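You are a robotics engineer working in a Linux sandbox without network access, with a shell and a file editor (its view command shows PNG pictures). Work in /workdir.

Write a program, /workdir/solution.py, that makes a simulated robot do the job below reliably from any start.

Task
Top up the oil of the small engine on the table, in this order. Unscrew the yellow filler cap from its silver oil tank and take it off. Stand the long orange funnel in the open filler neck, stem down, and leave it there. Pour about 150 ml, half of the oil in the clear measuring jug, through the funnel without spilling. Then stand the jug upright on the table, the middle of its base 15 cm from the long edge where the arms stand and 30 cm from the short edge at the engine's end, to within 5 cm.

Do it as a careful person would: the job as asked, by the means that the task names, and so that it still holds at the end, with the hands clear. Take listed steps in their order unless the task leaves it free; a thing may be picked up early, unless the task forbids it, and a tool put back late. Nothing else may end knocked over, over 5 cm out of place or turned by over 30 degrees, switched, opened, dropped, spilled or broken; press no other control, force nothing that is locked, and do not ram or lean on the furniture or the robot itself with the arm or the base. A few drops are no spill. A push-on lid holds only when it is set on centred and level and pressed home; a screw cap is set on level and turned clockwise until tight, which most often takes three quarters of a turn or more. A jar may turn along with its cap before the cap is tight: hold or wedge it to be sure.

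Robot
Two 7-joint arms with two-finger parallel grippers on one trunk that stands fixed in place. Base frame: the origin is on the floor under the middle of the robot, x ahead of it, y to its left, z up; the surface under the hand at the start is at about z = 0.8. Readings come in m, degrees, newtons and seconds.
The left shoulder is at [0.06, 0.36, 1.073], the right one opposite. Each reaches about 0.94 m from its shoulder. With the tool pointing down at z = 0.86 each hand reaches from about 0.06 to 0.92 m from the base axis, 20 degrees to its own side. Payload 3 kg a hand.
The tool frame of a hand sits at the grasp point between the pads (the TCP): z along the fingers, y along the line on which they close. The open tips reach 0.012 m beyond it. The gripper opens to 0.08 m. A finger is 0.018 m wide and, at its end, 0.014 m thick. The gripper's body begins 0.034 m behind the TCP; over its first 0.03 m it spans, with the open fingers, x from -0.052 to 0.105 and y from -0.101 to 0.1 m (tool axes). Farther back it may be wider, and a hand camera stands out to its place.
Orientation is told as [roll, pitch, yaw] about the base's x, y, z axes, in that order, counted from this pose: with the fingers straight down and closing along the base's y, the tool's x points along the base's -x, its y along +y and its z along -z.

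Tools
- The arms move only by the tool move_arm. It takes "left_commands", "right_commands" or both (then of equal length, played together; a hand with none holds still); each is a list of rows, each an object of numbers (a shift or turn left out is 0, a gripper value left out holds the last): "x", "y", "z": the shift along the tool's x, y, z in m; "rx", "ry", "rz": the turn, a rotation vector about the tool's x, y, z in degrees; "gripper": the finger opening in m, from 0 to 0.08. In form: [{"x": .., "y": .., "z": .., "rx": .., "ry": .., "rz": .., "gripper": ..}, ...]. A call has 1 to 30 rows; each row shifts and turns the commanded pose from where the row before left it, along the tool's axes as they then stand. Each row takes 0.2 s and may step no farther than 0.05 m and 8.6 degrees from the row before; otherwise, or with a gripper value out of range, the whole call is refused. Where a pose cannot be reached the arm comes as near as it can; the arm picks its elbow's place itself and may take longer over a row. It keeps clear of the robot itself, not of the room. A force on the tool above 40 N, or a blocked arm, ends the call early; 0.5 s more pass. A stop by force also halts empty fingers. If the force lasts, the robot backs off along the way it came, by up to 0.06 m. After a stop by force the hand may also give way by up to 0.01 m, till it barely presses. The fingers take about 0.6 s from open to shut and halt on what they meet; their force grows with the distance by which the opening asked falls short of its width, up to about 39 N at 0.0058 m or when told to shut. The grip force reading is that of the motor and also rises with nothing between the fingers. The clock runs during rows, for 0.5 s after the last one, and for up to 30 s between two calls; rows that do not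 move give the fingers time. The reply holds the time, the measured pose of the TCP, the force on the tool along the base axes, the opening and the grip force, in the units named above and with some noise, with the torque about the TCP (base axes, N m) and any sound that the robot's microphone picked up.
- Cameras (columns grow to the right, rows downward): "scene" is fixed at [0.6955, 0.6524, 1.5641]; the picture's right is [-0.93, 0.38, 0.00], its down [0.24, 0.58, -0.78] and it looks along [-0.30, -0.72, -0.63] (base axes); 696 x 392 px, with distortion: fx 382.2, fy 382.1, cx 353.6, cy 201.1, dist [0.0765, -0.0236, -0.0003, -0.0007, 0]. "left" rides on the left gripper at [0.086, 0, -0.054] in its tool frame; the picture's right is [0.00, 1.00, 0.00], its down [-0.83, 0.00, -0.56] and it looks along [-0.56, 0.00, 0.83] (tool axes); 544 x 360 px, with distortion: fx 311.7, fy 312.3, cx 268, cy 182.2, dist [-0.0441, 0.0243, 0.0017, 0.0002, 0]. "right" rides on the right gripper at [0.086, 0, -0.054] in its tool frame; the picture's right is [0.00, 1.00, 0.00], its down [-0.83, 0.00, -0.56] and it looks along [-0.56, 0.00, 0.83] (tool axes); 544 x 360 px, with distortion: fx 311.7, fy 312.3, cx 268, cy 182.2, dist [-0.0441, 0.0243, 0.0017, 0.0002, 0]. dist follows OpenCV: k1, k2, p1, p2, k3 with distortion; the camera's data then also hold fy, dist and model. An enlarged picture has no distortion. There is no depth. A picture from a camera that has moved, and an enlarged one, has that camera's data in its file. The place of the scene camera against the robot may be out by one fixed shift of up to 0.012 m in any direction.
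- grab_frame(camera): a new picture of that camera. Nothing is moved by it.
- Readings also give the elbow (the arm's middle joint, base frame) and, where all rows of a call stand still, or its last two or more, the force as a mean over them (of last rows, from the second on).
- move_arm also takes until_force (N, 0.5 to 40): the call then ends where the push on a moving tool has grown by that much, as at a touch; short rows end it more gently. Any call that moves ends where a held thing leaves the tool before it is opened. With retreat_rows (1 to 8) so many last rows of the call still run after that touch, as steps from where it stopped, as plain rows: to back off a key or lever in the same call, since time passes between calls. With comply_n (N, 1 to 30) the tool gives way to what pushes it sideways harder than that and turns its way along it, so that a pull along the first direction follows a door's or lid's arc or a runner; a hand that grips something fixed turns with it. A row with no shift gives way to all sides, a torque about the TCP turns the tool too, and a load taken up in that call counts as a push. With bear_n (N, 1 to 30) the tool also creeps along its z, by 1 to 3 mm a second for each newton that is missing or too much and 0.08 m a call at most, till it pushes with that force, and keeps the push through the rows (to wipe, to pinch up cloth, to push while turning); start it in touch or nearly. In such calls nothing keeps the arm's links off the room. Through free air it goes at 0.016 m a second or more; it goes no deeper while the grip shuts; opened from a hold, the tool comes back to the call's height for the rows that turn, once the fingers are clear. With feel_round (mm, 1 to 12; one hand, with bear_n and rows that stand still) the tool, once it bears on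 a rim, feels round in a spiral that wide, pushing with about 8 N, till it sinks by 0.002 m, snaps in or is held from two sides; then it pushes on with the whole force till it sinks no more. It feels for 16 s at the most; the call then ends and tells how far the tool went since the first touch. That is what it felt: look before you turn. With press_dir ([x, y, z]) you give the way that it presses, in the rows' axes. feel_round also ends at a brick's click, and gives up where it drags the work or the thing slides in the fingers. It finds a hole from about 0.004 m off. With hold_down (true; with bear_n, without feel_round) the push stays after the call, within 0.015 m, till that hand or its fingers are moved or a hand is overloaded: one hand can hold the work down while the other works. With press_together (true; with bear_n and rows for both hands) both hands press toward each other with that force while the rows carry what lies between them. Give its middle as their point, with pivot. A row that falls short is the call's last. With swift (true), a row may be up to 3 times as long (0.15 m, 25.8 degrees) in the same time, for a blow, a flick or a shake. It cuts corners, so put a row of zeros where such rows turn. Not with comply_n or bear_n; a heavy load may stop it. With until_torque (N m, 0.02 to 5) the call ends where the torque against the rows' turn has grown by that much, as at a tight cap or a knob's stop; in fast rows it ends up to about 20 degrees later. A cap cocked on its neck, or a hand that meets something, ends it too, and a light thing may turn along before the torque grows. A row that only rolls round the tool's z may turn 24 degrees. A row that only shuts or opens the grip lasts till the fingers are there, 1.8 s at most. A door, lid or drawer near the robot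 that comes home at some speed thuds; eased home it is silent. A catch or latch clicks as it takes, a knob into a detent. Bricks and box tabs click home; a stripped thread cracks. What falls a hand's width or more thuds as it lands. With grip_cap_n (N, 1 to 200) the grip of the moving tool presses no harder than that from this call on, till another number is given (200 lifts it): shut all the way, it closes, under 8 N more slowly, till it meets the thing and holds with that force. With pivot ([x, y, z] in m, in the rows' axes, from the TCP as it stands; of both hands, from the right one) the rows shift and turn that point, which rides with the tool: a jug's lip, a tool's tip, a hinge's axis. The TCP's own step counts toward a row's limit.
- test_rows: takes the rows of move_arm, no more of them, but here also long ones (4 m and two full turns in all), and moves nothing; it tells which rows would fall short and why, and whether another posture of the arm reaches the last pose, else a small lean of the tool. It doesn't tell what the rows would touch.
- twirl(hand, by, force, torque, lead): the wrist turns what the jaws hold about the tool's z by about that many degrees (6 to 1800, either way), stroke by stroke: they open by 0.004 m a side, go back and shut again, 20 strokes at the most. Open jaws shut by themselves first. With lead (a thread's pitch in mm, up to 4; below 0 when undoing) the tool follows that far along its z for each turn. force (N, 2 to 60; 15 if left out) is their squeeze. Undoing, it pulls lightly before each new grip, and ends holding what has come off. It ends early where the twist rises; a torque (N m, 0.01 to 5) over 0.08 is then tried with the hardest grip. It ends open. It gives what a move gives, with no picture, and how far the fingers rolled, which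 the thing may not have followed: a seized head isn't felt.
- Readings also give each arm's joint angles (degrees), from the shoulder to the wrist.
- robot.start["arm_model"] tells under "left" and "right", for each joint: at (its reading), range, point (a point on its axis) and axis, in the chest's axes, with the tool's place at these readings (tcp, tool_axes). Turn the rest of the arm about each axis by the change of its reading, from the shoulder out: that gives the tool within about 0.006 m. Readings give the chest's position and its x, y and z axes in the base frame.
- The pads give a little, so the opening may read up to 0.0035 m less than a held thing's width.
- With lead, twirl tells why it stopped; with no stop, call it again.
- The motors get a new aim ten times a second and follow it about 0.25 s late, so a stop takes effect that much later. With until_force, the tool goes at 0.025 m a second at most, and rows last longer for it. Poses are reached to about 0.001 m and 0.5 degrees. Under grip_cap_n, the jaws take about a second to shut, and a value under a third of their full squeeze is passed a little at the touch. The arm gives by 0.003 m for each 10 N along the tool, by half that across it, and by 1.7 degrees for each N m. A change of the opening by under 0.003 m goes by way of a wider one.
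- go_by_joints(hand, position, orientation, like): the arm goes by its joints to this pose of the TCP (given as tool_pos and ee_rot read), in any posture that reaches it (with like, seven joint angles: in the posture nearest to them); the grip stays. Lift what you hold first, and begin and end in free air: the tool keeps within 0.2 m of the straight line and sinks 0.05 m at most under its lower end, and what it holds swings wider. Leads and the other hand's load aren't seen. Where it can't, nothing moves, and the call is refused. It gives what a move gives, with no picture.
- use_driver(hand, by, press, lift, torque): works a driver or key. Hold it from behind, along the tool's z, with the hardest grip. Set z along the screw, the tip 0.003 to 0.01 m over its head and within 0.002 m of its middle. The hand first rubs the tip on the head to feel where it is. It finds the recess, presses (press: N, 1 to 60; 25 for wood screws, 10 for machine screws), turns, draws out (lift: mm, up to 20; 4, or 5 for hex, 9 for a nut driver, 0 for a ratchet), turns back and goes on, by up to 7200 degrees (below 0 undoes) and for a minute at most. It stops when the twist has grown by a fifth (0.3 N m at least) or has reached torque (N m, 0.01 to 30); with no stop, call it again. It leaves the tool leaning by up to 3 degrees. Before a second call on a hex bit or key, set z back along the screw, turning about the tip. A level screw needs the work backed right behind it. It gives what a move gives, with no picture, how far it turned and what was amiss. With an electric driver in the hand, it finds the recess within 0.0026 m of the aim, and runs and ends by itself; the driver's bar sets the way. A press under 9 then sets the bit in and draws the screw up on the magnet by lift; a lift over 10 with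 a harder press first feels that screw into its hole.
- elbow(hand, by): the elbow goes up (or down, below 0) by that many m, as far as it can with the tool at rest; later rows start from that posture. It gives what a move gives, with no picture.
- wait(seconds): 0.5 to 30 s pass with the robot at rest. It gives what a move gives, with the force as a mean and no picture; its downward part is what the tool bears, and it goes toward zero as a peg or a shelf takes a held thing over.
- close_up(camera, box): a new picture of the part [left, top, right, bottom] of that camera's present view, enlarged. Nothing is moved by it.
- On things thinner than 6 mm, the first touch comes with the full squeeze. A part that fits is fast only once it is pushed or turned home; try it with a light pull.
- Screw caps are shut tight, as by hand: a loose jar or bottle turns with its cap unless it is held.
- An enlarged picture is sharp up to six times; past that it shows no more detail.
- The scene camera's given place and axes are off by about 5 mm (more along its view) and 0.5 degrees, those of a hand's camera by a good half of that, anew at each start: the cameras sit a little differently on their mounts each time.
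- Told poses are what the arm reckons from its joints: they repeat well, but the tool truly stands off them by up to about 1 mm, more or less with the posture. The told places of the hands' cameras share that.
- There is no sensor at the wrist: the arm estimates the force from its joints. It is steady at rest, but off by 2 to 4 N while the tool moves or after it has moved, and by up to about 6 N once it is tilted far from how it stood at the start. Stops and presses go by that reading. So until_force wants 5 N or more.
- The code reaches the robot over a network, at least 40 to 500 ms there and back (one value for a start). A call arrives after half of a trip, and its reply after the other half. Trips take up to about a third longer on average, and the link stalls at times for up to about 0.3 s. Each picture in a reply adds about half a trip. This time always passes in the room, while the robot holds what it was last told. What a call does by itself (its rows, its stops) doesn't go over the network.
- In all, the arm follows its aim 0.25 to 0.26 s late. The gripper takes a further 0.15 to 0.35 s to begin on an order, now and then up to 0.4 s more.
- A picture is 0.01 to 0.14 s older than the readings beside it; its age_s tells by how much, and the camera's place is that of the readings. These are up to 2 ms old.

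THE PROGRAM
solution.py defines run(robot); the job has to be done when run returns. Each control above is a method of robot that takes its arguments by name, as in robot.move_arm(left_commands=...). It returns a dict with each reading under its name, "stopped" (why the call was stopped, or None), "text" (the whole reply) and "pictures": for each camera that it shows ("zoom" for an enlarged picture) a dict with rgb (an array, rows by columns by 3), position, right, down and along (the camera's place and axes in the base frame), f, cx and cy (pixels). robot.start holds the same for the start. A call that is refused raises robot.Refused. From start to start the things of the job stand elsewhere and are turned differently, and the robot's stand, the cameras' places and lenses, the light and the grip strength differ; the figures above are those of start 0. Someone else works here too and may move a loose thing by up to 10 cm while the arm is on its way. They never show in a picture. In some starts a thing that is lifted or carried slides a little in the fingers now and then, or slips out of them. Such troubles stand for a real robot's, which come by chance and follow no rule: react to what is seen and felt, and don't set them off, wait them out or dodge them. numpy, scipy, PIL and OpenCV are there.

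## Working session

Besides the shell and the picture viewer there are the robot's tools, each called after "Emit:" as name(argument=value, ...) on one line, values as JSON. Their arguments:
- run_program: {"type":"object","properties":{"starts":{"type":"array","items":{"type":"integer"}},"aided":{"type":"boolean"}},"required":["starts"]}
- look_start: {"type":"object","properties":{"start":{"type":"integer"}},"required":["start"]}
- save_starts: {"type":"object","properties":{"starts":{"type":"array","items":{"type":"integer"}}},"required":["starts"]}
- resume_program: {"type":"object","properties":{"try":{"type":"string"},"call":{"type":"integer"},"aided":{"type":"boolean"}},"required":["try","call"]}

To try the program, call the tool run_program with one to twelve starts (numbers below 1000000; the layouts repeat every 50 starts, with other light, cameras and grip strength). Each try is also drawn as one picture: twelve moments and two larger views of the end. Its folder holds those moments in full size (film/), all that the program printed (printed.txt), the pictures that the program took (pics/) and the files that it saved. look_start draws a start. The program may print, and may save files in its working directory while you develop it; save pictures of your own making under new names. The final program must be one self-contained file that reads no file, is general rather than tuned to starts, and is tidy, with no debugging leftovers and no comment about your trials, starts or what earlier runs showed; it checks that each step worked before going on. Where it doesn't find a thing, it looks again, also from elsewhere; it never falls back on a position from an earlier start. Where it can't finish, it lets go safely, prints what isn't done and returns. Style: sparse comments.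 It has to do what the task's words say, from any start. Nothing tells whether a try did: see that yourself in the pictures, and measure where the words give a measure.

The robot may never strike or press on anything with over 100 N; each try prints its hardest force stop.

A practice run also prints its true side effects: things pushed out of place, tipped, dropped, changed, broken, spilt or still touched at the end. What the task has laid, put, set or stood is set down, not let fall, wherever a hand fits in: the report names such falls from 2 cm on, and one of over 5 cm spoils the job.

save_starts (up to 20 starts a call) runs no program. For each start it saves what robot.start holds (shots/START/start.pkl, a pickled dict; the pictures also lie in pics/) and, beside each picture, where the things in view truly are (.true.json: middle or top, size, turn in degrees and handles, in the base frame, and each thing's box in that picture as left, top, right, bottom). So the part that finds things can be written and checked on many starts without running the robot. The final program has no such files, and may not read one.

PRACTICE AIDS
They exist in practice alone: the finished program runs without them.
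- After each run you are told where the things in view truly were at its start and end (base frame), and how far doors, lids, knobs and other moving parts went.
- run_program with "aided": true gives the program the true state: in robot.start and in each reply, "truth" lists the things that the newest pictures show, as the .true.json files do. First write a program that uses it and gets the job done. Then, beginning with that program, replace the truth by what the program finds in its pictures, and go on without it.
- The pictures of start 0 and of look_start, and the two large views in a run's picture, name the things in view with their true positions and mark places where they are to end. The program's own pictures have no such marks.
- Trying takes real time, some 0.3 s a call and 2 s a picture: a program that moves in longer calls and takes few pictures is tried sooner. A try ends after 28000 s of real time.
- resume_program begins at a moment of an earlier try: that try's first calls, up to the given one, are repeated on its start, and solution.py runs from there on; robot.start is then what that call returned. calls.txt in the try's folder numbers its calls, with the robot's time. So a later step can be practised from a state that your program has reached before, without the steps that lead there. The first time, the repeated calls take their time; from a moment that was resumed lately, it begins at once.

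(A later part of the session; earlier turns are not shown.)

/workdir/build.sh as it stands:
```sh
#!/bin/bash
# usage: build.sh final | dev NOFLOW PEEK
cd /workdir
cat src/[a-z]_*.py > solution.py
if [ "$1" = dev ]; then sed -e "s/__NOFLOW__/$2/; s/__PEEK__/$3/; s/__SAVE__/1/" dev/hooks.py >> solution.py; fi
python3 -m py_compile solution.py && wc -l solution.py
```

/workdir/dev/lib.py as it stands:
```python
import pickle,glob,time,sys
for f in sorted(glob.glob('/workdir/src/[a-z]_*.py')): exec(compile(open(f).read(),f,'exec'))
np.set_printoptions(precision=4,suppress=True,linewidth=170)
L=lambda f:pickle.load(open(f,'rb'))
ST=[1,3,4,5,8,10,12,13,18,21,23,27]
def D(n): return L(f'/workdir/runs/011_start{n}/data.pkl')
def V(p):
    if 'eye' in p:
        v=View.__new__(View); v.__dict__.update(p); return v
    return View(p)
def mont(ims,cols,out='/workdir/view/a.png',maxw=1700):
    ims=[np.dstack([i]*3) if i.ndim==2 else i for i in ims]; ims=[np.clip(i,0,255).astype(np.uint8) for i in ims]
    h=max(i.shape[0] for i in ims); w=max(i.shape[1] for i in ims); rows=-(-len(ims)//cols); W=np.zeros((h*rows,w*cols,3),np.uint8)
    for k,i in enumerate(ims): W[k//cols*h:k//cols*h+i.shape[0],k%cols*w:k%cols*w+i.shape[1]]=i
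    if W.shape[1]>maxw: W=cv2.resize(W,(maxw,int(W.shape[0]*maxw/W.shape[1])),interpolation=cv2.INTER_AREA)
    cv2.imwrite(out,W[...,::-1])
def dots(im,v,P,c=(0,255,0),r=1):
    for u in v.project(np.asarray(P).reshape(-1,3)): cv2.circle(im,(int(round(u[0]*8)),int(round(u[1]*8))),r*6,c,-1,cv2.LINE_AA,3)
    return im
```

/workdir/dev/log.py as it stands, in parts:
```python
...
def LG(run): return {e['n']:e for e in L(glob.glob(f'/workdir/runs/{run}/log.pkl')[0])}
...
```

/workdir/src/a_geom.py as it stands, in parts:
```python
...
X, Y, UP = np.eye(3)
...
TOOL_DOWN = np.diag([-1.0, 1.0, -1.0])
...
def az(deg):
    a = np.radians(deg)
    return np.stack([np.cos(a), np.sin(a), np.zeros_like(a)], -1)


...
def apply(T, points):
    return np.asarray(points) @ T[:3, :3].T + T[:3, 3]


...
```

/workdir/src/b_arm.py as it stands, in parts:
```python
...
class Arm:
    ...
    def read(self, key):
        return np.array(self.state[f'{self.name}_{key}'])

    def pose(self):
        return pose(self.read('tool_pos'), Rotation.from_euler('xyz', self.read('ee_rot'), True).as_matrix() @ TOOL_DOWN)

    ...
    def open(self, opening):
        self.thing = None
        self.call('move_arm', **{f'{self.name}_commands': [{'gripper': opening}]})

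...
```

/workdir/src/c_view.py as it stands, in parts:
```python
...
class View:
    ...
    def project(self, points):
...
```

View /workdir/view/a.png

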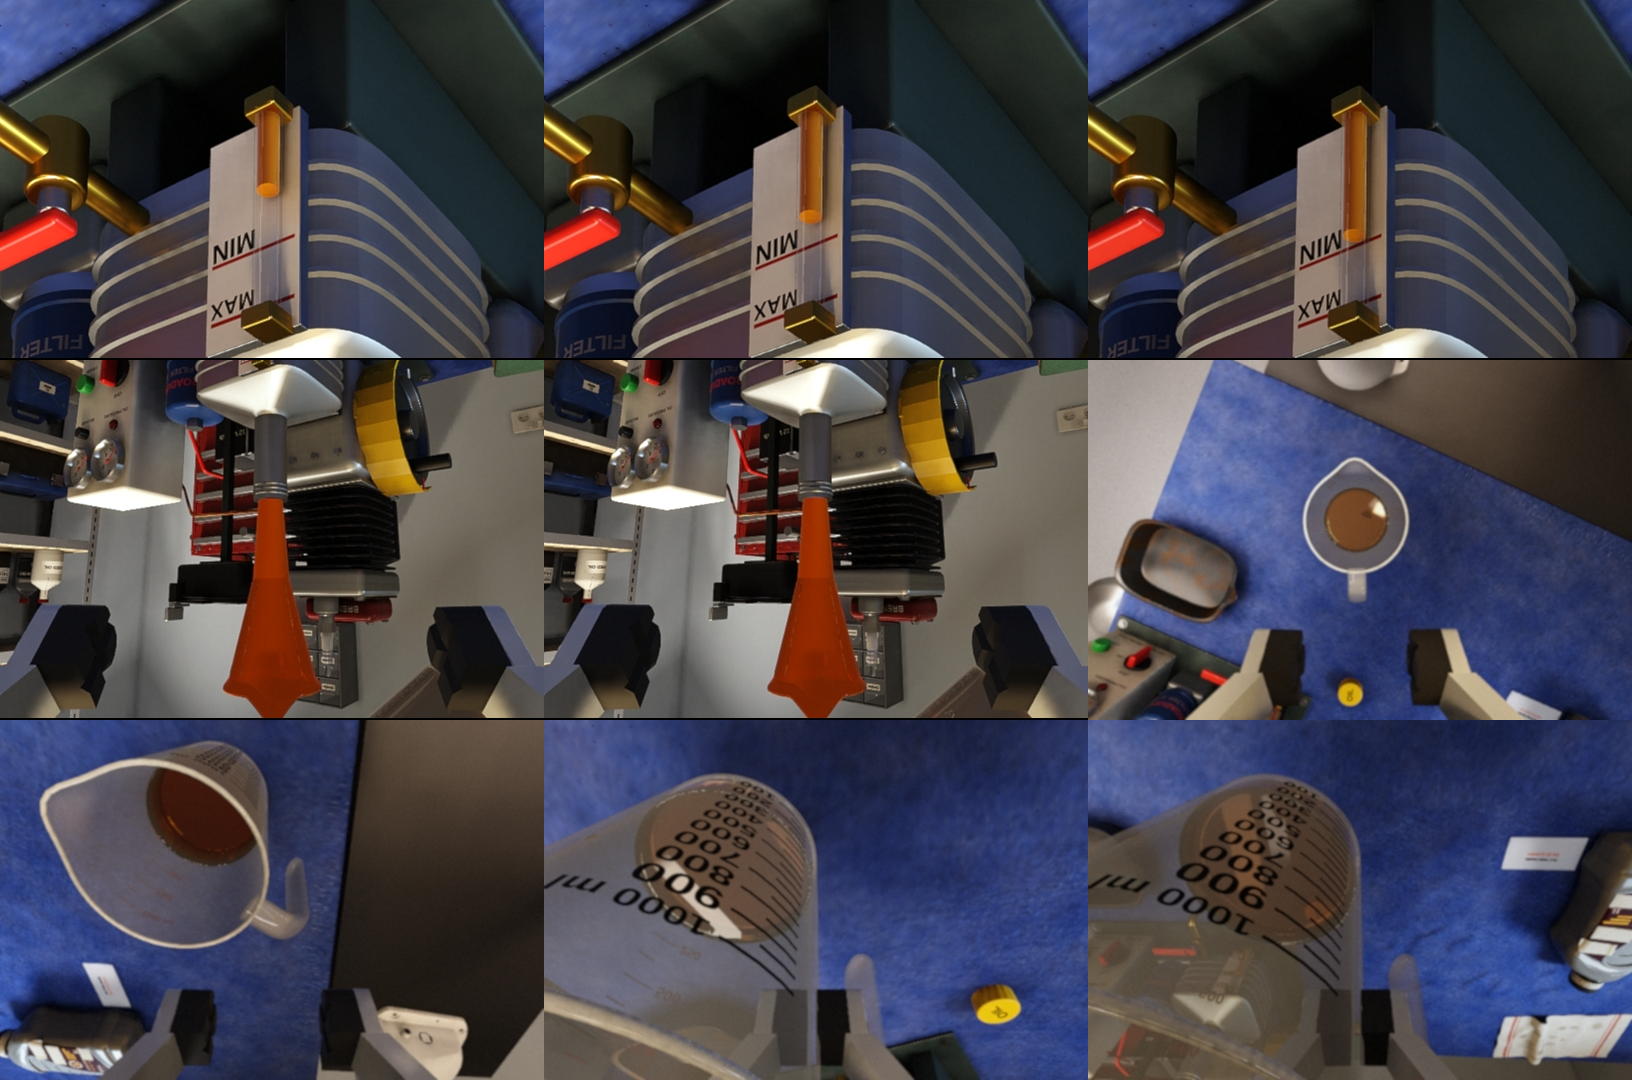

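```bash
cd /workdir && cat > dev/level.py <<'E'
exec(open('/workdir/dev/log.py').read())
def height(ml):
    h=np.linspace(0,0.1,1001); r=0.0502+0.0594*h-0.0012
    v=np.cumsum(np.pi*r*r*1e-4*(h>0.002))*1e6
    return np.interp(ml,v,h)
def overlay(e,mls):
    v=View(e['pic']); s=e['st']; T=pose(s['right_tool_pos'],Rotation.from_euler('xyz',s['right_ee_rot'],True).as_matrix()@TOOL_DOWN)@e['held']
    im=cv2.resize(np.clip(v.rgb*1.6,0,255).astype(np.uint8),None,fx=4,fy=4,interpolation=cv2.INTER_CUBIC)
    for ml,c in zip(mls,((0,255,0),(255,255,0),(255,0,255))):
        h=height(ml); P=apply(T,az(np.arange(0,360,8.))*(0.049+0.0594*h)+h*UP)
        for u in v.project(P): cv2.circle(im,(int(u[0]*4+1.5),int(u[1]*4+1.5)),2,c,-1)
    return im[100:1000,250:1200]
if __name__=='__main__':
    g=LG(sys.argv[1]); print([height(m) for m in (300,150,1000)])
    mont([overlay(g[int(n)],(300,150,0)) for n in sys.argv[2:]],2,maxw=1900)
E
python3 dev/level.py 026_start116 112 136; grep -n "10.4\|ML_PER\|10400" -r dev/*.py | head
```

```text
[np.float64(0.03981928147640686), np.float64(0.021332155153789143), np.float64(0.1)]
```

View /workdir/view/a.png

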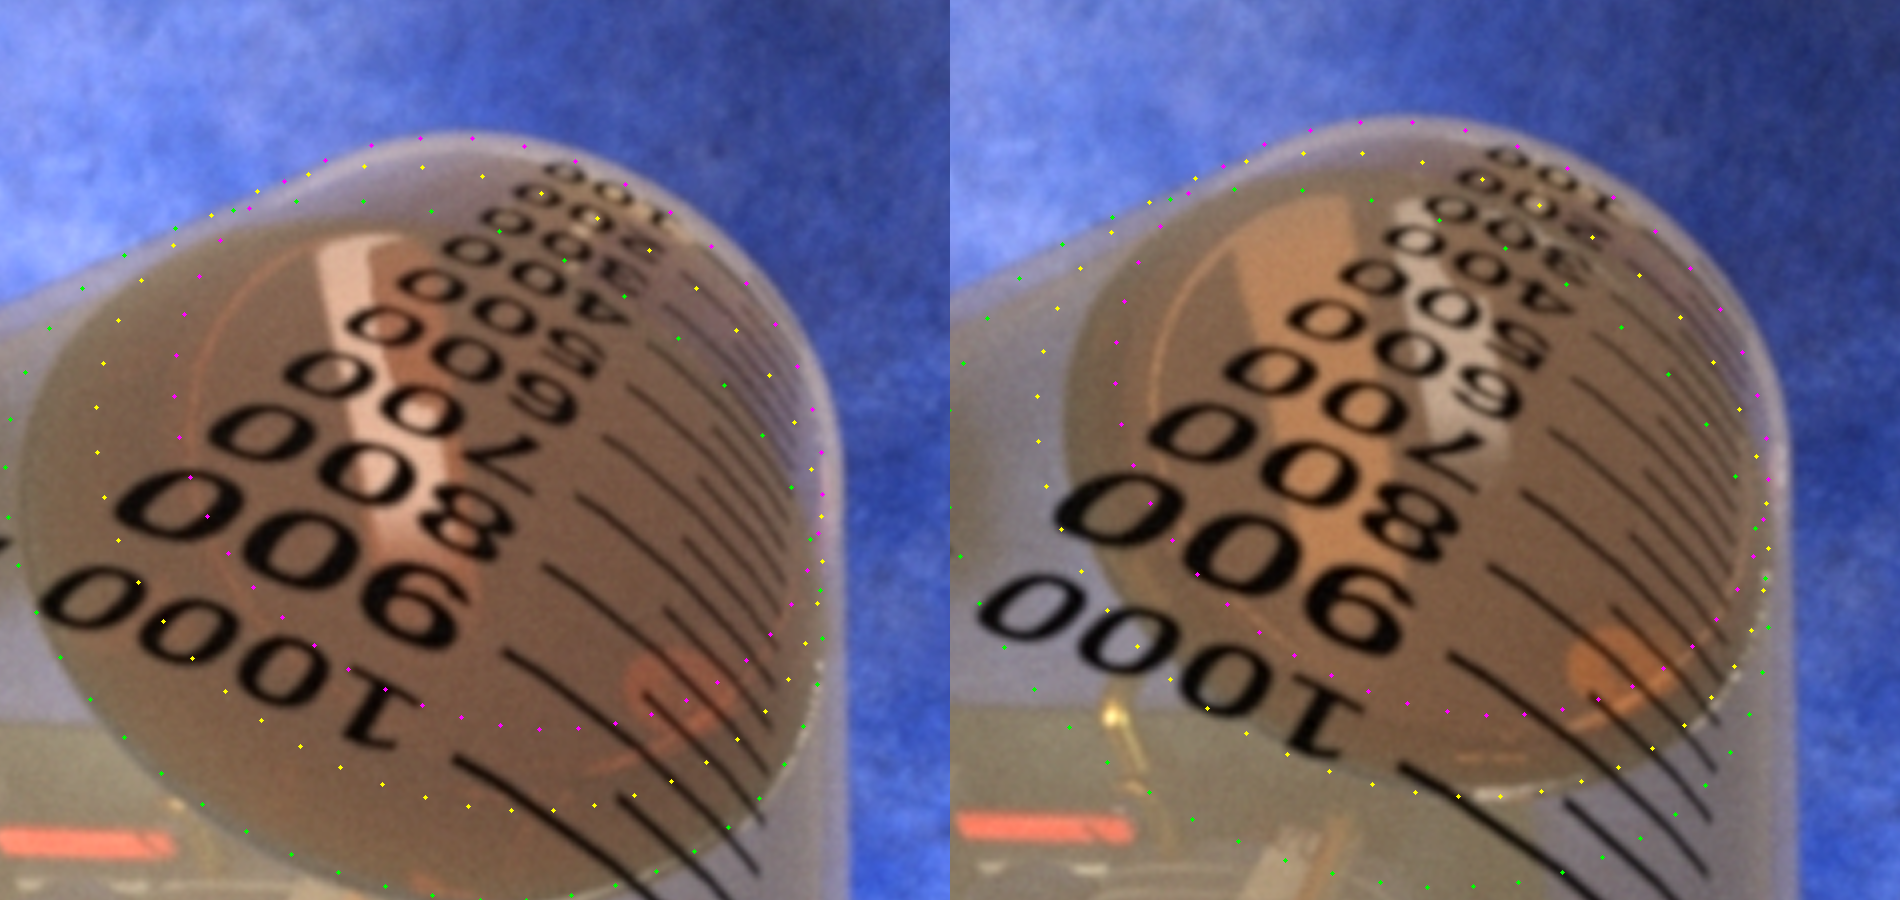

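```bash
cd /workdir && ./build.sh dev 1 0
```

```text
1471 solution.py
```

Emit:
run_program(starts=[115,117,118,119,120,121,122,123,124,125,126,127], aided=true)

```text
start 115: the program ran to its end; ended at 301 s after 163 calls; force stops 0; side effects: none; picture: runs/027_start115/film.png
truly, at the start (base frame, m): engine oil sump middle [0.71, -0.22, 0.94], turned -90.0 degrees; long funnel middle [0.634, 0.193, 0.824], turned 118.0 degrees; oil filler neck top [0.75, -0.22, 0.947], turned -90.0 degrees; measuring jug middle [0.357, 0.016, 0.872], turned -32.0 degrees; table front strip top [0.355, 0.3, 0.8], turned -90.0 degrees; oil filler cap middle [0.75, -0.22, 1.021], turned -90.0 degrees; sooty spark plug middle [0.849, -0.22, 1.15], turned -90.0 degrees; throttle lever middle [0.848, -0.297, 1.127], turned to -0.0 degrees (shut 0.0, open 40.0); air filter latch middle [0.838, -0.428, 1.131], turned to 0.0 degrees (shut 0.0, open 90.0); choke lever middle [0.848, -0.315, 1.047], turned to -0.0 degrees (shut 0.0, open 40.0); oil drain valve middle [0.658, -0.266, 0.894], turned to 0.0 degrees (shut 0.0, open 90.0); air filter lid middle [0.881, -0.388, 1.118], turned to -0.0 degrees (shut 0.0, open 105.0); release button middle [0.703, -0.455, 0.928], slid to -0.0 (shut 0.0, open 0.004)
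truly, at the end (base frame, m): engine oil sump middle [0.71, -0.22, 0.94], turned -90.0 degrees; long funnel middle [0.749, -0.214, 1.075], turned 112.0 degrees; oil filler neck top [0.75, -0.22, 0.947], turned -90.0 degrees; measuring jug middle [0.396, -0.191, 0.872], turned 43.0 degrees; table front strip top [0.355, 0.3, 0.8], turned -90.0 degrees
truly, parts that move: throttle lever turns from 0 (shut) to 40 (open) degrees: -0 at the start, -0 to -0 on the way, -0 at the end; air filter latch turns from 0 (shut) to 90 (open) degrees: 0 at the start, 0 to 0 on the way, 0 at the end; choke lever turns from 0 (shut) to 40 (open) degrees: -0 at the start, -0 to -0 on the way, -0 at the end; oil drain valve turns from 0 (shut) to 90 (open) degrees: 0 at the start, 0 to 0 on the way, 0 at the end; air filter lid turns from 0 (shut) to 105 (open) degrees: -0 at the start, -0 to -0 on the way, -0 at the end; release button slides from 0 (shut) to 4 (open) mm: -0 at the start, -0 to -0 on the way, -0 at the end; flywheel turns from 0 (shut) to 360 (open) degrees: 0 at the start, 0 to 0 on the way, 0 at the end; battery master switch turns from 0 (shut) to 90 (open) degrees: 0 at the start, 0 to 0 on the way, 0 at the end
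23-62 t=103 unscrew True
73-80 t=139 take (True, 'right', 'funnel', 0.0291)
81-96 t=169 insert True
  scale 89.3
106-115 t=204 take (True, 'left', 'jug', 0.0029)
  scale 93.8
  slide 134 take True [ 0.4  1.2 -0.4]
125-134 t=240 take (True, 'right', 'jug', 0.0038)
gauge 45 48 0.8928000000000006 True True
end 163 301.3 poured 150

start 117: the program ran to its end; ended at 286 s after 160 calls; force stops 0; side effects: none; picture: runs/027_start117/film.png
truly, at the start (base frame, m): engine oil sump middle [0.66, -0.32, 0.94], turned -90.0 degrees; long funnel middle [0.584, 0.093, 0.824], turned 118.0 degrees; oil filler neck top [0.7, -0.32, 0.947], turned -90.0 degrees; measuring jug middle [0.267, -0.131, 0.872], turned -108.0 degrees; table front strip top [0.305, 0.2, 0.8], turned -90.0 degrees; oil filler cap middle [0.7, -0.32, 1.021], turned -90.0 degrees; air filter latch middle [0.788, -0.528, 1.131], turned to 0.0 degrees (shut 0.0, open 90.0); throttle lever middle [0.798, -0.397, 1.127], turned to -0.0 degrees (shut 0.0, open 40.0); sooty spark plug middle [0.799, -0.32, 1.15], turned -90.0 degrees
truly, at the end (base frame, m): engine oil sump middle [0.66, -0.32, 0.94], turned -90.0 degrees; long funnel middle [0.697, -0.315, 1.075], turned 113.0 degrees; oil filler neck top [0.7, -0.32, 0.947], turned -90.0 degrees; measuring jug middle [0.346, -0.295, 0.872], turned -25.0 degrees; table front strip top [0.305, 0.2, 0.8], turned -90.0 degrees
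truly, parts that move: air filter latch turns from 0 (shut) to 90 (open) degrees: 0 at the start, 0 to 0 on the way, 0 at the end; throttle lever turns from 0 (shut) to 40 (open) degrees: -0 at the start, -0 to -0 on the way, -0 at the end; air filter lid turns from 0 (shut) to 105 (open) degrees: -0 at the start, -0 to -0 on the way, -0 at the end; choke lever turns from 0 (shut) to 40 (open) degrees: -0 at the start, -0 to -0 on the way, -0 at the end; oil drain valve turns from 0 (shut) to 90 (open) degrees: 0 at the start, 0 to 0 on the way, 0 at the end; flywheel turns from 0 (shut) to 360 (open) degrees: 0 at the start, 0 to 0 on the way, 0 at the end; release button slides from 0 (shut) to 4 (open) mm: -0 at the start, -0 to -0 on the way, -0 at the end; battery master switch turns from 0 (shut) to 90 (open) degrees: 0 at the start, 0 to 0 on the way, 0 at the end
20-59 t=93 unscrew True
70-77 t=130 take (True, 'right', 'funnel', 0.0289)
78-93 t=159 insert True
  scale 93.8
103-113 t=192 take (True, 'left', 'jug', 0.0027)
  scale 92.7
123-132 t=228 take (True, 'right', 'jug', 0.0027)
gauge 55 48 0.8928000000000006 True True
end 160 285.6 poured 150

start 118: the program ran to its end; ended at 244 s after 138 calls; force stops 1, the hardest at 40 N; side effects: none; picture: runs/027_start118/film.png
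truly, at the start (base frame, m): engine oil sump middle [0.71, -0.32, 0.94], turned -90.0 degrees; long funnel middle [0.634, 0.092, 0.824], turned 118.0 degrees; oil filler neck top [0.75, -0.32, 0.947], turned -90.0 degrees; measuring jug middle [0.399, 0.102, 0.872], turned 72.0 degrees; table front strip top [0.355, 0.2, 0.8], turned -90.0 degrees; oil filler cap middle [0.75, -0.32, 1.021], turned -90.0 degrees; sooty spark plug middle [0.849, -0.32, 1.15], turned -90.0 degrees; throttle lever middle [0.848, -0.397, 1.127], turned to -0.0 degrees (shut 0.0, open 40.0); air filter latch middle [0.837, -0.528, 1.131], turned to 0.0 degrees (shut 0.0, open 90.0); oil drain valve middle [0.658, -0.366, 0.894], turned to 0.0 degrees (shut 0.0, open 90.0)
truly, at the end (base frame, m): engine oil sump middle [0.71, -0.32, 0.94], turned -90.0 degrees; long funnel middle [0.745, -0.316, 1.075], turned 123.0 degrees; oil filler neck top [0.75, -0.32, 0.947], turned -90.0 degrees; measuring jug middle [0.396, -0.293, 0.872], turned -24.0 degrees; table front strip top [0.355, 0.2, 0.8], turned -90.0 degrees
truly, parts that move: throttle lever turns from 0 (shut) to 40 (open) degrees: -0 at the start, -0 to -0 on the way, -0 at the end; air filter latch turns from 0 (shut) to 90 (open) degrees: 0 at the start, 0 to 0 on the way, 0 at the end; oil drain valve turns from 0 (shut) to 90 (open) degrees: 0 at the start, 0 to 0 on the way, 0 at the end; air filter lid turns from 0 (shut) to 105 (open) degrees: -0 at the start, -0 to -0 on the way, -0 at the end; choke lever turns from 0 (shut) to 40 (open) degrees: -0 at the start, -0 to -0 on the way, -0 at the end; flywheel turns from 0 (shut) to 360 (open) degrees: 0 at the start, 0 to 0 on the way, 0 at the end; battery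 master switch turns from 0 (shut) to 90 (open) degrees: 0 at the start, 0 to 0 on the way, 0 at the end; release button slides from 0 (shut) to 4 (open) mm: -0 at the start, -0 to -0 on the way, -0 at the end
20-59 t=93 unscrew True
  stop 63 105.8 set_down move_arm stopped in row 16 (right hand): the force on the tool passed its limit at 40 N (the readings are from after the stop); the commanded pose is now the measured on
69-76 t=127 take (True, 'right', 'funnel', 0.0293)
77-92 t=156 insert True
  scale 88.9
101-110 t=184 take (True, 'right', 'jug', 0.0028)
gauge 55 48 0.8935000000000006 True True
end 138 244.0 poured 150

start 119: the program ran to its end; ended at 247 s after 140 calls; force stops 0; side effects: none; picture: runs/027_start119/film.png
truly, at the start (base frame, m): engine oil sump middle [0.66, -0.32, 0.94], turned -90.0 degrees; long funnel middle [0.584, 0.093, 0.824], turned 118.0 degrees; oil filler neck top [0.7, -0.32, 0.947], turned -90.0 degrees; measuring jug middle [0.425, -0.197, 0.872], turned 116.0 degrees; table front strip top [0.305, 0.2, 0.8], turned -90.0 degrees; oil filler cap middle [0.7, -0.32, 1.021], turned -90.0 degrees; sooty spark plug middle [0.799, -0.32, 1.15], turned -90.0 degrees; throttle lever middle [0.798, -0.397, 1.127], turned to -0.0 degrees (shut 0.0, open 40.0); air filter latch middle [0.787, -0.528, 1.131], turned to 0.0 degrees (shut 0.0, open 90.0); choke lever middle [0.798, -0.416, 1.047], turned to -0.0 degrees (shut 0.0, open 40.0); air filter lid middle [0.831, -0.488, 1.118], turned to -0.0 degrees (shut 0.0, open 105.0); oil drain valve middle [0.608, -0.366, 0.894], turned to 0.0 degrees (shut 0.0, open 90.0)
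truly, at the end (base frame, m): engine oil sump middle [0.66, -0.32, 0.94], turned -90.0 degrees; long funnel middle [0.697, -0.316, 1.075], turned 124.0 degrees; oil filler neck top [0.7, -0.32, 0.947], turned -90.0 degrees; measuring jug middle [0.345, -0.277, 0.872], turned 26.0 degrees; table front strip top [0.305, 0.2, 0.8], turned -90.0 degrees
truly, parts that move: throttle lever turns from 0 (shut) to 40 (open) degrees: -0 at the start, -0 to -0 on the way, -0 at the end; air filter latch turns from 0 (shut) to 90 (open) degrees: 0 at the start, 0 to 0 on the way, 0 at the end; choke lever turns from 0 (shut) to 40 (open) degrees: -0 at the start, -0 to -0 on the way, -0 at the end; air filter lid turns from 0 (shut) to 105 (open) degrees: -0 at the start, -0 to -0 on the way, -0 at the end; oil drain valve turns from 0 (shut) to 90 (open) degrees: 0 at the start, 0 to 0 on the way, 0 at the end; flywheel turns from 0 (shut) to 360 (open) degrees: 0 at the start, 0 to 0 on the way, 0 at the end; release button slides from 0 (shut) to 4 (open) mm: -0 at the start, -0 to -0 on the way, -0 at the end; battery master switch turns from 0 (shut) to 90 (open) degrees: 0 at the start, 0 to 0 on the way, 0 at the end
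20-59 t=92 unscrew True
70-77 t=129 take (True, 'right', 'funnel', 0.029)
  see_funnel 84 insert ([-3.0, 4.0, 6.0], 1.3)
78-93 t=159 insert True
  scale 89.2
  slide 111 take True [0.4 0.8 0. ]
102-111 t=187 take (True, 'right', 'jug', 0.0032)
gauge 55 48 0.8913000000000006 True True
end 140 247.2 poured 150

start 120: the program ran to its end; ended at 257 s after 139 calls; force stops 0; side effects: none; picture: runs/027_start120/film.png
truly, at the start (base frame, m): engine oil sump middle [0.71, -0.27, 0.94], turned -90.0 degrees; long funnel middle [0.634, 0.142, 0.824], turned 118.0 degrees; oil filler neck top [0.75, -0.27, 0.947], turned -90.0 degrees; measuring jug middle [0.398, -0.118, 0.872], turned 105.0 degrees; table front strip top [0.355, 0.25, 0.8], turned -90.0 degrees
truly, at the end (base frame, m): engine oil sump middle [0.71, -0.27, 0.94], turned -90.0 degrees; long funnel middle [0.747, -0.266, 1.075], turned 124.0 degrees; oil filler neck top [0.75, -0.27, 0.947], turned -90.0 degrees; measuring jug middle [0.392, -0.234, 0.872], turned 45.0 degrees; table front strip top [0.355, 0.25, 0.8], turned -90.0 degrees
truly, parts that move: throttle lever turns from 0 (shut) to 40 (open) degrees: -0 at the start, -0 to -0 on the way, -0 at the end; air filter latch turns from 0 (shut) to 90 (open) degrees: 0 at the start, 0 to 0 on the way, 0 at the end; choke lever turns from 0 (shut) to 40 (open) degrees: -0 at the start, -0 to -0 on the way, -0 at the end; air filter lid turns from 0 (shut) to 105 (open) degrees: -0 at the start, -0 to -0 on the way, -0 at the end; oil drain valve turns from 0 (shut) to 90 (open) degrees: 0 at the start, 0 to 0 on the way, 0 at the end; flywheel turns from 0 (shut) to 360 (open) degrees: 0 at the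 start, 0 to 0 on the way, 0 at the end; battery master switch turns from 0 (shut) to 90 (open) degrees: 0 at the start, 0 to 0 on the way, 0 at the end; release button slides from 0 (shut) to 4 (open) mm: -0 at the start, -0 to -0 on the way, -0 at the end
20-59 t=98 unscrew True
69-76 t=133 take (True, 'right', 'funnel', 0.0283)
77-92 t=165 insert True
  scale 91.7
101-110 t=194 take (True, 'right', 'jug', 0.0027)
gauge 55 48 0.8945000000000007 True True
end 139 257.1 poured 150

start 121: the program ran to its end; ended at 253 s after 143 calls; force stops 0; side effects: none; picture: runs/027_start121/film.png
truly, at the start (base frame, m): engine oil sump middle [0.71, -0.22, 0.94], turned -90.0 degrees; long funnel middle [0.634, 0.192, 0.824], turned 118.0 degrees; oil filler neck top [0.75, -0.22, 0.947], turned -90.0 degrees; measuring jug middle [0.375, 0.131, 0.872], turned -158.0 degrees; table front strip top [0.355, 0.3, 0.8], turned -90.0 degrees; oil filler cap middle [0.75, -0.22, 1.021], turned -90.0 degrees; air filter latch middle [0.837, -0.428, 1.131], turned to 0.0 degrees (shut 0.0, open 90.0); throttle lever middle [0.848, -0.297, 1.127], turned to -0.0 degrees (shut 0.0, open 40.0); sooty spark plug middle [0.849, -0.22, 1.15], turned -90.0 degrees; oil drain valve middle [0.658, -0.266, 0.894], turned to 0.0 degrees (shut 0.0, open 90.0); release button middle [0.702, -0.455, 0.928], slid to -0.0 (shut 0.0, open 0.004)
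truly, at the end (base frame, m): engine oil sump middle [0.71, -0.22, 0.94], turned -90.0 degrees; long funnel middle [0.747, -0.215, 1.074], turned 120.0 degrees; oil filler neck top [0.75, -0.22, 0.947], turned -90.0 degrees; measuring jug middle [0.399, -0.189, 0.872], turned 25.0 degrees
truly, parts that move: air filter latch turns from 0 (shut) to 90 (open) degrees: 0 at the start, 0 to 0 on the way, 0 at the end; throttle lever turns from 0 (shut) to 40 (open) degrees: -0 at the start, -0 to -0 on the way, -0 at the end; oil drain valve turns from 0 (shut) to 90 (open) degrees: 0 at the start, 0 to 0 on the way, 0 at the end; release button slides from 0 (shut) to 4 (open) mm: -0 at the start, -0 to -0 on the way, -0 at the end; air filter lid turns from 0 (shut) to 105 (open) degrees: -0 at the start, -0 to -0 on the way, -0 at the end; choke lever turns from 0 (shut) to 40 (open) degrees: -0 at the start, -0 to -0 on the way, -0 at the end; flywheel turns from 0 (shut) to 360 (open) degrees: 0 at the start, 0 to 0 on the way, 0 at the end; battery master switch turns from 0 (shut) to 90 (open) degrees: 0 at the start, 0 to 0 on the way, 0 at the end
19-64 t=100 unscrew True
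74-81 t=134 take (True, 'right', 'funnel', 0.0288)
82-98 t=163 insert True
  scale 94.3
106-115 t=190 take (True, 'right', 'jug', 0.003)
gauge 55 48 0.8926000000000006 True True
end 143 252.5 poured 150

start 122: the program ran to its end; ended at 257 s after 137 calls; force stops 0; side effects: none; picture: runs/027_start122/film.png
truly, at the start (base frame, m): engine oil sump middle [0.71, -0.22, 0.94], turned -90.0 degrees; long funnel middle [0.634, 0.193, 0.824], turned 118.0 degrees; oil filler neck top [0.75, -0.22, 0.947], turned -90.0 degrees; measuring jug middle [0.445, -0.102, 0.872], turned -159.0 degrees; table front strip top [0.355, 0.3, 0.8], turned -90.0 degrees; air filter latch middle [0.838, -0.428, 1.131], turned to 0.0 degrees (shut 0.0, open 90.0); throttle lever middle [0.848, -0.297, 1.127], turned to -0.0 degrees (shut 0.0, open 40.0); sooty spark plug middle [0.849, -0.22, 1.15], turned -90.0 degrees; oil filler cap middle [0.75, -0.22, 1.021], turned -90.0 degrees; air filter lid middle [0.881, -0.388, 1.118], turned to -0.0 degrees (shut 0.0, open 105.0); choke lever middle [0.848, -0.315, 1.047], turned to -0.0 degrees (shut 0.0, open 40.0); release button middle [0.703, -0.455, 0.928], slid to -0.0 (shut 0.0, open 0.004); oil drain valve middle [0.658, -0.266, 0.894], turned to 0.0 degrees (shut 0.0, open 90.0); used oil filter middle [0.755, -0.325, 0.896], turned -90.0 degrees
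truly, at the end (base frame, m): engine oil sump middle [0.71, -0.22, 0.94], turned -90.0 degrees; long funnel middle [0.747, -0.215, 1.075], turned 124.0 degrees; oil filler neck top [0.75, -0.22, 0.947], turned -90.0 degrees; measuring jug middle [0.394, -0.184, 0.872], turned 45.0 degrees; table front strip top [0.355, 0.3, 0.8], turned -90.0 degrees
truly, parts that move: air filter latch turns from 0 (shut) to 90 (open) degrees: 0 at the start, 0 to 0 on the way, 0 at the end; throttle lever turns from 0 (shut) to 40 (open) degrees: -0 at the start, -0 to -0 on the way, -0 at the end; air filter lid turns from 0 (shut) to 105 (open) degrees: -0 at the start, -0 to -0 on the way, -0 at the end; choke lever turns from 0 (shut) to 40 (open) degrees: -0 at the start, -0 to -0 on the way, -0 at the end; release button slides from 0 (shut) to 4 (open) mm: -0 at the start, -0 to -0 on the way, -0 at the end; oil drain valve turns from 0 (shut) to 90 (open) degrees: 0 at the start, 0 to 0 on the way, 0 at the end; flywheel turns from 0 (shut) to 360 (open) degrees: 0 at the start, 0 to 0 on the way, 0 at the end; battery master switch turns from 0 (shut) to 90 (open) degrees: 0 at the start, 0 to 0 on the way, 0 at the end
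19-58 t=97 unscrew True
68-75 t=134 take (True, 'right', 'funnel', 0.0292)
76-92 t=164 insert True
  scale 90.6
100-109 t=192 take (True, 'right', 'jug', 0.0027)
gauge 55 48 0.8916000000000006 True True
end 137 256.6 poured 150

start 123: the program ran to its end; ended at 346 s after 160 calls; force stops 0; side effects: none; picture: runs/027_start123/film.png
truly, at the start (base frame, m): engine oil sump middle [0.71, -0.27, 0.94], turned -90.0 degrees; long funnel middle [0.634, 0.142, 0.824], turned 118.0 degrees; oil filler neck top [0.75, -0.27, 0.947], turned -90.0 degrees; measuring jug middle [0.462, -0.227, 0.872], turned -73.0 degrees; table front strip top [0.355, 0.25, 0.8], turned -90.0 degrees
truly, at the end (base frame, m): engine oil sump middle [0.71, -0.27, 0.94], turned -90.0 degrees; long funnel middle [0.746, -0.265, 1.075], turned 124.0 degrees; oil filler neck top [0.75, -0.27, 0.947], turned -90.0 degrees; measuring jug middle [0.403, -0.236, 0.872], turned 0.0 degrees; table front strip top [0.355, 0.25, 0.8], turned -90.0 degrees
truly, parts that move: throttle lever turns from 0 (shut) to 40 (open) degrees: -0 at the start, -0 to -0 on the way, -0 at the end; air filter latch turns from 0 (shut) to 90 (open) degrees: 0 at the start, 0 to 0 on the way, 0 at the end; air filter lid turns from 0 (shut) to 105 (open) degrees: -0 at the start, -0 to -0 on the way, -0 at the end; choke lever turns from 0 (shut) to 40 (open) degrees: -0 at the start, -0 to -0 on the way, -0 at the end; oil drain valve turns from 0 (shut) to 90 (open) degrees: 0 at the start, 0 to 0 on the way, 0 at the end; flywheel turns from 0 (shut) to 360 (open) degrees: 0 at the start, 0 to 0 on the way, 0 at the end; battery master switch turns from 0 (shut) to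 90 (open) degrees: 0 at the start, 0 to 0 on the way, 0 at the end; release button slides from 0 (shut) to 4 (open) mm: -0 at the start, -0 to -0 on the way, -0 at the end
20-59 t=112 unscrew True
69-76 t=153 take (True, 'right', 'funnel', 0.03)
77-92 t=188 insert True
  scale 91.8
102-112 t=230 take (True, 'left', 'jug', 0.0033)
  scale 93.4
123-132 t=275 take (True, 'right', 'jug', 0.003)
gauge 55 48 0.8907000000000006 True True
end 160 345.3 poured 150

start 124: the program ran to its end; ended at 271 s after 147 calls; force stops 0; side effects: none; picture: runs/027_start124/film.png
truly, at the start (base frame, m): engine oil sump middle [0.66, -0.32, 0.94], turned -90.0 degrees; long funnel middle [0.584, 0.093, 0.824], turned 118.0 degrees; oil filler neck top [0.7, -0.32, 0.947], turned -90.0 degrees; measuring jug middle [0.378, -0.156, 0.872], turned -142.0 degrees; table front strip top [0.305, 0.2, 0.8], turned -90.0 degrees; air filter latch middle [0.787, -0.528, 1.131], turned to 0.0 degrees (shut 0.0, open 90.0); throttle lever middle [0.798, -0.397, 1.127], turned to -0.0 degrees (shut 0.0, open 40.0); sooty spark plug middle [0.799, -0.32, 1.15], turned -90.0 degrees; oil filler cap middle [0.7, -0.32, 1.021], turned -90.0 degrees; air filter lid middle [0.831, -0.488, 1.118], turned to -0.0 degrees (shut 0.0, open 105.0); choke lever middle [0.798, -0.416, 1.047], turned to -0.0 degrees (shut 0.0, open 40.0)
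truly, at the end (base frame, m): engine oil sump middle [0.66, -0.32, 0.94], turned -90.0 degrees; long funnel middle [0.697, -0.315, 1.075], turned 124.0 degrees; oil filler neck top [0.7, -0.32, 0.947], turned -90.0 degrees; measuring jug middle [0.347, -0.294, 0.872], turned 0.0 degrees; table front strip top [0.305, 0.2, 0.8], turned -90.0 degrees
truly, parts that move: air filter latch turns from 0 (shut) to 90 (open) degrees: 0 at the start, 0 to 0 on the way, 0 at the end; throttle lever turns from 0 (shut) to 40 (open) degrees: -0 at the start, -0 to -0 on the way, -0 at the end; air filter lid turns from 0 (shut) to 105 (open) degrees: -0 at the start, -0 to -0 on the way, -0 at the end; choke lever turns from 0 (shut) to 40 (open) degrees: -0 at the start, -0 to -0 on the way, -0 at the end; oil drain valve turns from 0 (shut) to 90 (open) degrees: 0 at the start, 0 to 0 on the way, 0 at the end; flywheel turns from 0 (shut) to 360 (open) degrees: 0 at the start, 0 to 0 on the way, 0 at the end; release button slides from 0 (shut) to 4 (open) mm: -0 at the start, -0 to -0 on the way, -0 at the end; battery master switch turns from 0 (shut) to 90 (open) degrees: 0 at the start, 0 to 0 on the way, 0 at the end
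20-65 t=106 unscrew True
76-83 t=144 take (True, 'right', 'funnel', 0.029)
84-99 t=173 insert True
  scale 91.8
108-117 t=203 take (True, 'right', 'jug', 0.003)
gauge 45 48 0.8934000000000006 True True
end 147 271.2 poured 150

start 125: the program ran to its end; ended at 325 s after 145 calls; force stops 0; side effects: none; picture: runs/027_start125/film.png
truly, at the start (base frame, m): engine oil sump middle [0.71, -0.32, 0.94], turned -90.0 degrees; long funnel middle [0.634, 0.092, 0.824], turned 118.0 degrees; oil filler neck top [0.75, -0.32, 0.947], turned -90.0 degrees; measuring jug middle [0.303, -0.091, 0.872], turned 46.0 degrees; table front strip top [0.355, 0.2, 0.8], turned -90.0 degrees; air filter latch middle [0.837, -0.528, 1.131], turned to 0.0 degrees (shut 0.0, open 90.0)
truly, at the end (base frame, m): engine oil sump middle [0.71, -0.32, 0.94], turned -90.0 degrees; long funnel middle [0.747, -0.315, 1.074], turned 121.0 degrees; oil filler neck top [0.75, -0.32, 0.947], turned -90.0 degrees; measuring jug middle [0.401, -0.296, 0.872], turned -23.0 degrees; table front strip top [0.355, 0.2, 0.8], turned -90.0 degrees
truly, parts that move: air filter latch turns from 0 (shut) to 90 (open) degrees: 0 at the start, 0 to 0 on the way, 0 at the end; throttle lever turns from 0 (shut) to 40 (open) degrees: -0 at the start, -0 to -0 on the way, -0 at the end; choke lever turns from 0 (shut) to 40 (open) degrees: -0 at the start, -0 to -0 on the way, -0 at the end; air filter lid turns from 0 (shut) to 105 (open) degrees: -0 at the start, -0 to -0 on the way, -0 at the end; oil drain valve turns from 0 (shut) to 90 (open) degrees: 0 at the start, 0 to 0 on the way, 0 at the end; flywheel turns from 0 (shut) to 360 (open) degrees: 0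 at the start, 0 to 0 on the way, 0 at the end; battery master switch turns from 0 (shut) to 90 (open) degrees: 0 at the start, 0 to 0 on the way, 0 at the end; release button slides from 0 (shut) to 4 (open) mm: -0 at the start, -0 to -0 on the way, -0 at the end
21-66 t=133 unscrew True
76-83 t=174 take (True, 'right', 'funnel', 0.0298)
84-99 t=214 insert True
  scale 92.3
  slide 117 take True [0.4 0.8 0. ]
108-117 t=250 take (True, 'right', 'jug', 0.0031)
gauge 35 48 0.8927000000000006 True True
end 145 325.2 poured 150

start 126: the program ran to its end; ended at 349 s after 164 calls; force stops 0; side effects: sump/cap tipped; picture: runs/027_start126/film.png
truly, at the start (base frame, m): engine oil sump middle [0.66, -0.17, 0.94], turned -90.0 degrees; long funnel middle [0.584, 0.243, 0.824], turned 118.0 degrees; oil filler neck top [0.7, -0.17, 0.947], turned -90.0 degrees; measuring jug middle [0.312, 0.067, 0.872], turned -101.0 degrees; table front strip top [0.305, 0.35, 0.8], turned -90.0 degrees; air filter latch middle [0.787, -0.378, 1.131], turned to 0.0 degrees (shut 0.0, open 90.0); throttle lever middle [0.798, -0.247, 1.127], turned to -0.0 degrees (shut 0.0, open 40.0); sooty spark plug middle [0.799, -0.17, 1.15], turned -90.0 degrees; air filter lid middle [0.831, -0.338, 1.118], turned to -0.0 degrees (shut 0.0, open 105.0); oil filler cap middle [0.7, -0.17, 1.021], turned -90.0 degrees; choke lever middle [0.798, -0.266, 1.047], turned to -0.0 degrees (shut 0.0, open 40.0); release button middle [0.652, -0.405, 0.928], slid to -0.0 (shut 0.0, open 0.004)
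truly, at the end (base frame, m): engine oil sump middle [0.66, -0.17, 0.94], turned -90.0 degrees; long funnel middle [0.696, -0.165, 1.075], turned 124.0 degrees; oil filler neck top [0.7, -0.17, 0.947], turned -90.0 degrees; measuring jug middle [0.345, -0.139, 0.872], turned 20.0 degrees
truly, parts that move: air filter latch turns from 0 (shut) to 90 (open) degrees: 0 at the start, 0 to 0 on the way, 0 at the end; throttle lever turns from 0 (shut) to 40 (open) degrees: -0 at the start, -0 to -0 on the way, -0 at the end; air filter lid turns from 0 (shut) to 105 (open) degrees: -0 at the start, -0 to -0 on the way, -0 at the end; choke lever turns from 0 (shut) to 40 (open) degrees: -0 at the start, -0 to -0 on the way, -0 at the end; release button slides from 0 (shut) to 4 (open) mm: -0 at the start, -0 to -0 on the way, -0 at the end; oil drain valve turns from 0 (shut) to 90 (open) degrees: 0 at the start, 0 to 0 on the way, 0 at the end; flywheel turns from 0 (shut) to 360 (open) degrees: 0 at the start, 0 to 0 on the way, 0 at the end; battery master switch turns from 0 (shut) to 90 (open) degrees: 0 at the start, 0 to 0 on the way, 0 at the end
19-64 t=126 unscrew True
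  stop 66 133.3 set_down move_arm stopped in row 18 (right hand): the held thing left the tool; the commanded pose is now the measured one
  snd 66 ['heard: thud']
The cap slipped out of the hand.
78-85 t=165 take (True, 'right', 'funnel', 0.0293)
86-101 t=198 insert True
  scale 90.3
110-119 t=237 take (True, 'right', 'jug', 0.0041)
  scale 90.3
128-137 t=276 take (True, 'right', 'jug', 0.0041)
  slide 141 pour_oil True [-3.   0.  -1.8]
gauge 55 48 0.8944000000000006 True True
end 164 348.6 poured 150

start 127: the program ran to its end; ended at 301 s after 166 calls; force stops 0; side effects: none; picture: runs/027_start127/film.png
truly, at the start (base frame, m): engine oil sump middle [0.66, -0.32, 0.94], turned -90.0 degrees; long funnel middle [0.584, 0.093, 0.824], turned 118.0 degrees; oil filler neck top [0.7, -0.32, 0.947], turned -90.0 degrees; measuring jug middle [0.252, 0.033, 0.872], turned -17.0 degrees; oil filler cap middle [0.7, -0.32, 1.021], turned -90.0 degrees; throttle lever middle [0.798, -0.397, 1.127], turned to -0.0 degrees (shut 0.0, open 40.0); sooty spark plug middle [0.799, -0.32, 1.15], turned -90.0 degrees; oil drain valve middle [0.608, -0.366, 0.894], turned to 0.0 degrees (shut 0.0, open 90.0); release button middle [0.653, -0.555, 0.928], slid to -0.0 (shut 0.0, open 0.004); choke lever middle [0.798, -0.415, 1.047], turned to -0.0 degrees (shut 0.0, open 40.0); air filter lid middle [0.831, -0.488, 1.118], turned to -0.0 degrees (shut 0.0, open 105.0); short tape strip middle [0.537, 0.19, 0.868], turned -93.0 degrees
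truly, at the end (base frame, m): engine oil sump middle [0.66, -0.32, 0.94], turned -90.0 degrees; long funnel middle [0.7, -0.316, 1.075], turned 117.0 degrees; oil filler neck top [0.7, -0.32, 0.947], turned -90.0 degrees; measuring jug middle [0.349, -0.286, 0.872], turned 28.0 degrees; table front strip top [0.305, 0.2, 0.8], turned -90.0 degrees
truly, parts that move: throttle lever turns from 0 (shut) to 40 (open) degrees: -0 at the start, -0 to -0 on the way, -0 at the end; oil drain valve turns from 0 (shut) to 90 (open) degrees: 0 at the start, 0 to 0 on the way, 0 at the end; release button slides from 0 (shut) to 4 (open) mm: -0 at the start, -0 to -0 on the way, -0 at the end; choke lever turns from 0 (shut) to 40 (open) degrees: -0 at the start, -0 to -0 on the way, -0 at the end; air filter lid turns from 0 (shut) to 105 (open) degrees: -0 at the start, -0 to -0 on the way, -0 at the end; air filter latch turns from 0 (shut) to 90 (open) degrees: 0 at the start, 0 to 0 on the way, 0 at the end; flywheel turns from 0 (shut) to 360 (open) degrees: 0 at the start, 0 to 0 on the way, 0 at the end; battery master switch turns from 0 (shut) to 90 (open) degrees: 0 at the start, 0 to 0 on the way, 0 at the end
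20-65 t=104 unscrew True
76-83 t=139 take (True, 'right', 'funnel', 0.029)
84-99 t=169 insert True
  see_funnel 102 stand_funnel ([-5.0, 1.0, 0.0], 3.9)
  scale 92.5
109-118 t=206 take (True, 'left', 'jug', 0.0029)
  scale 97.3
128-137 t=240 take (True, 'right', 'jug', 0.0036)
gauge 35 48 0.8908000000000006 True True
end 166 300.8 poured 150
```

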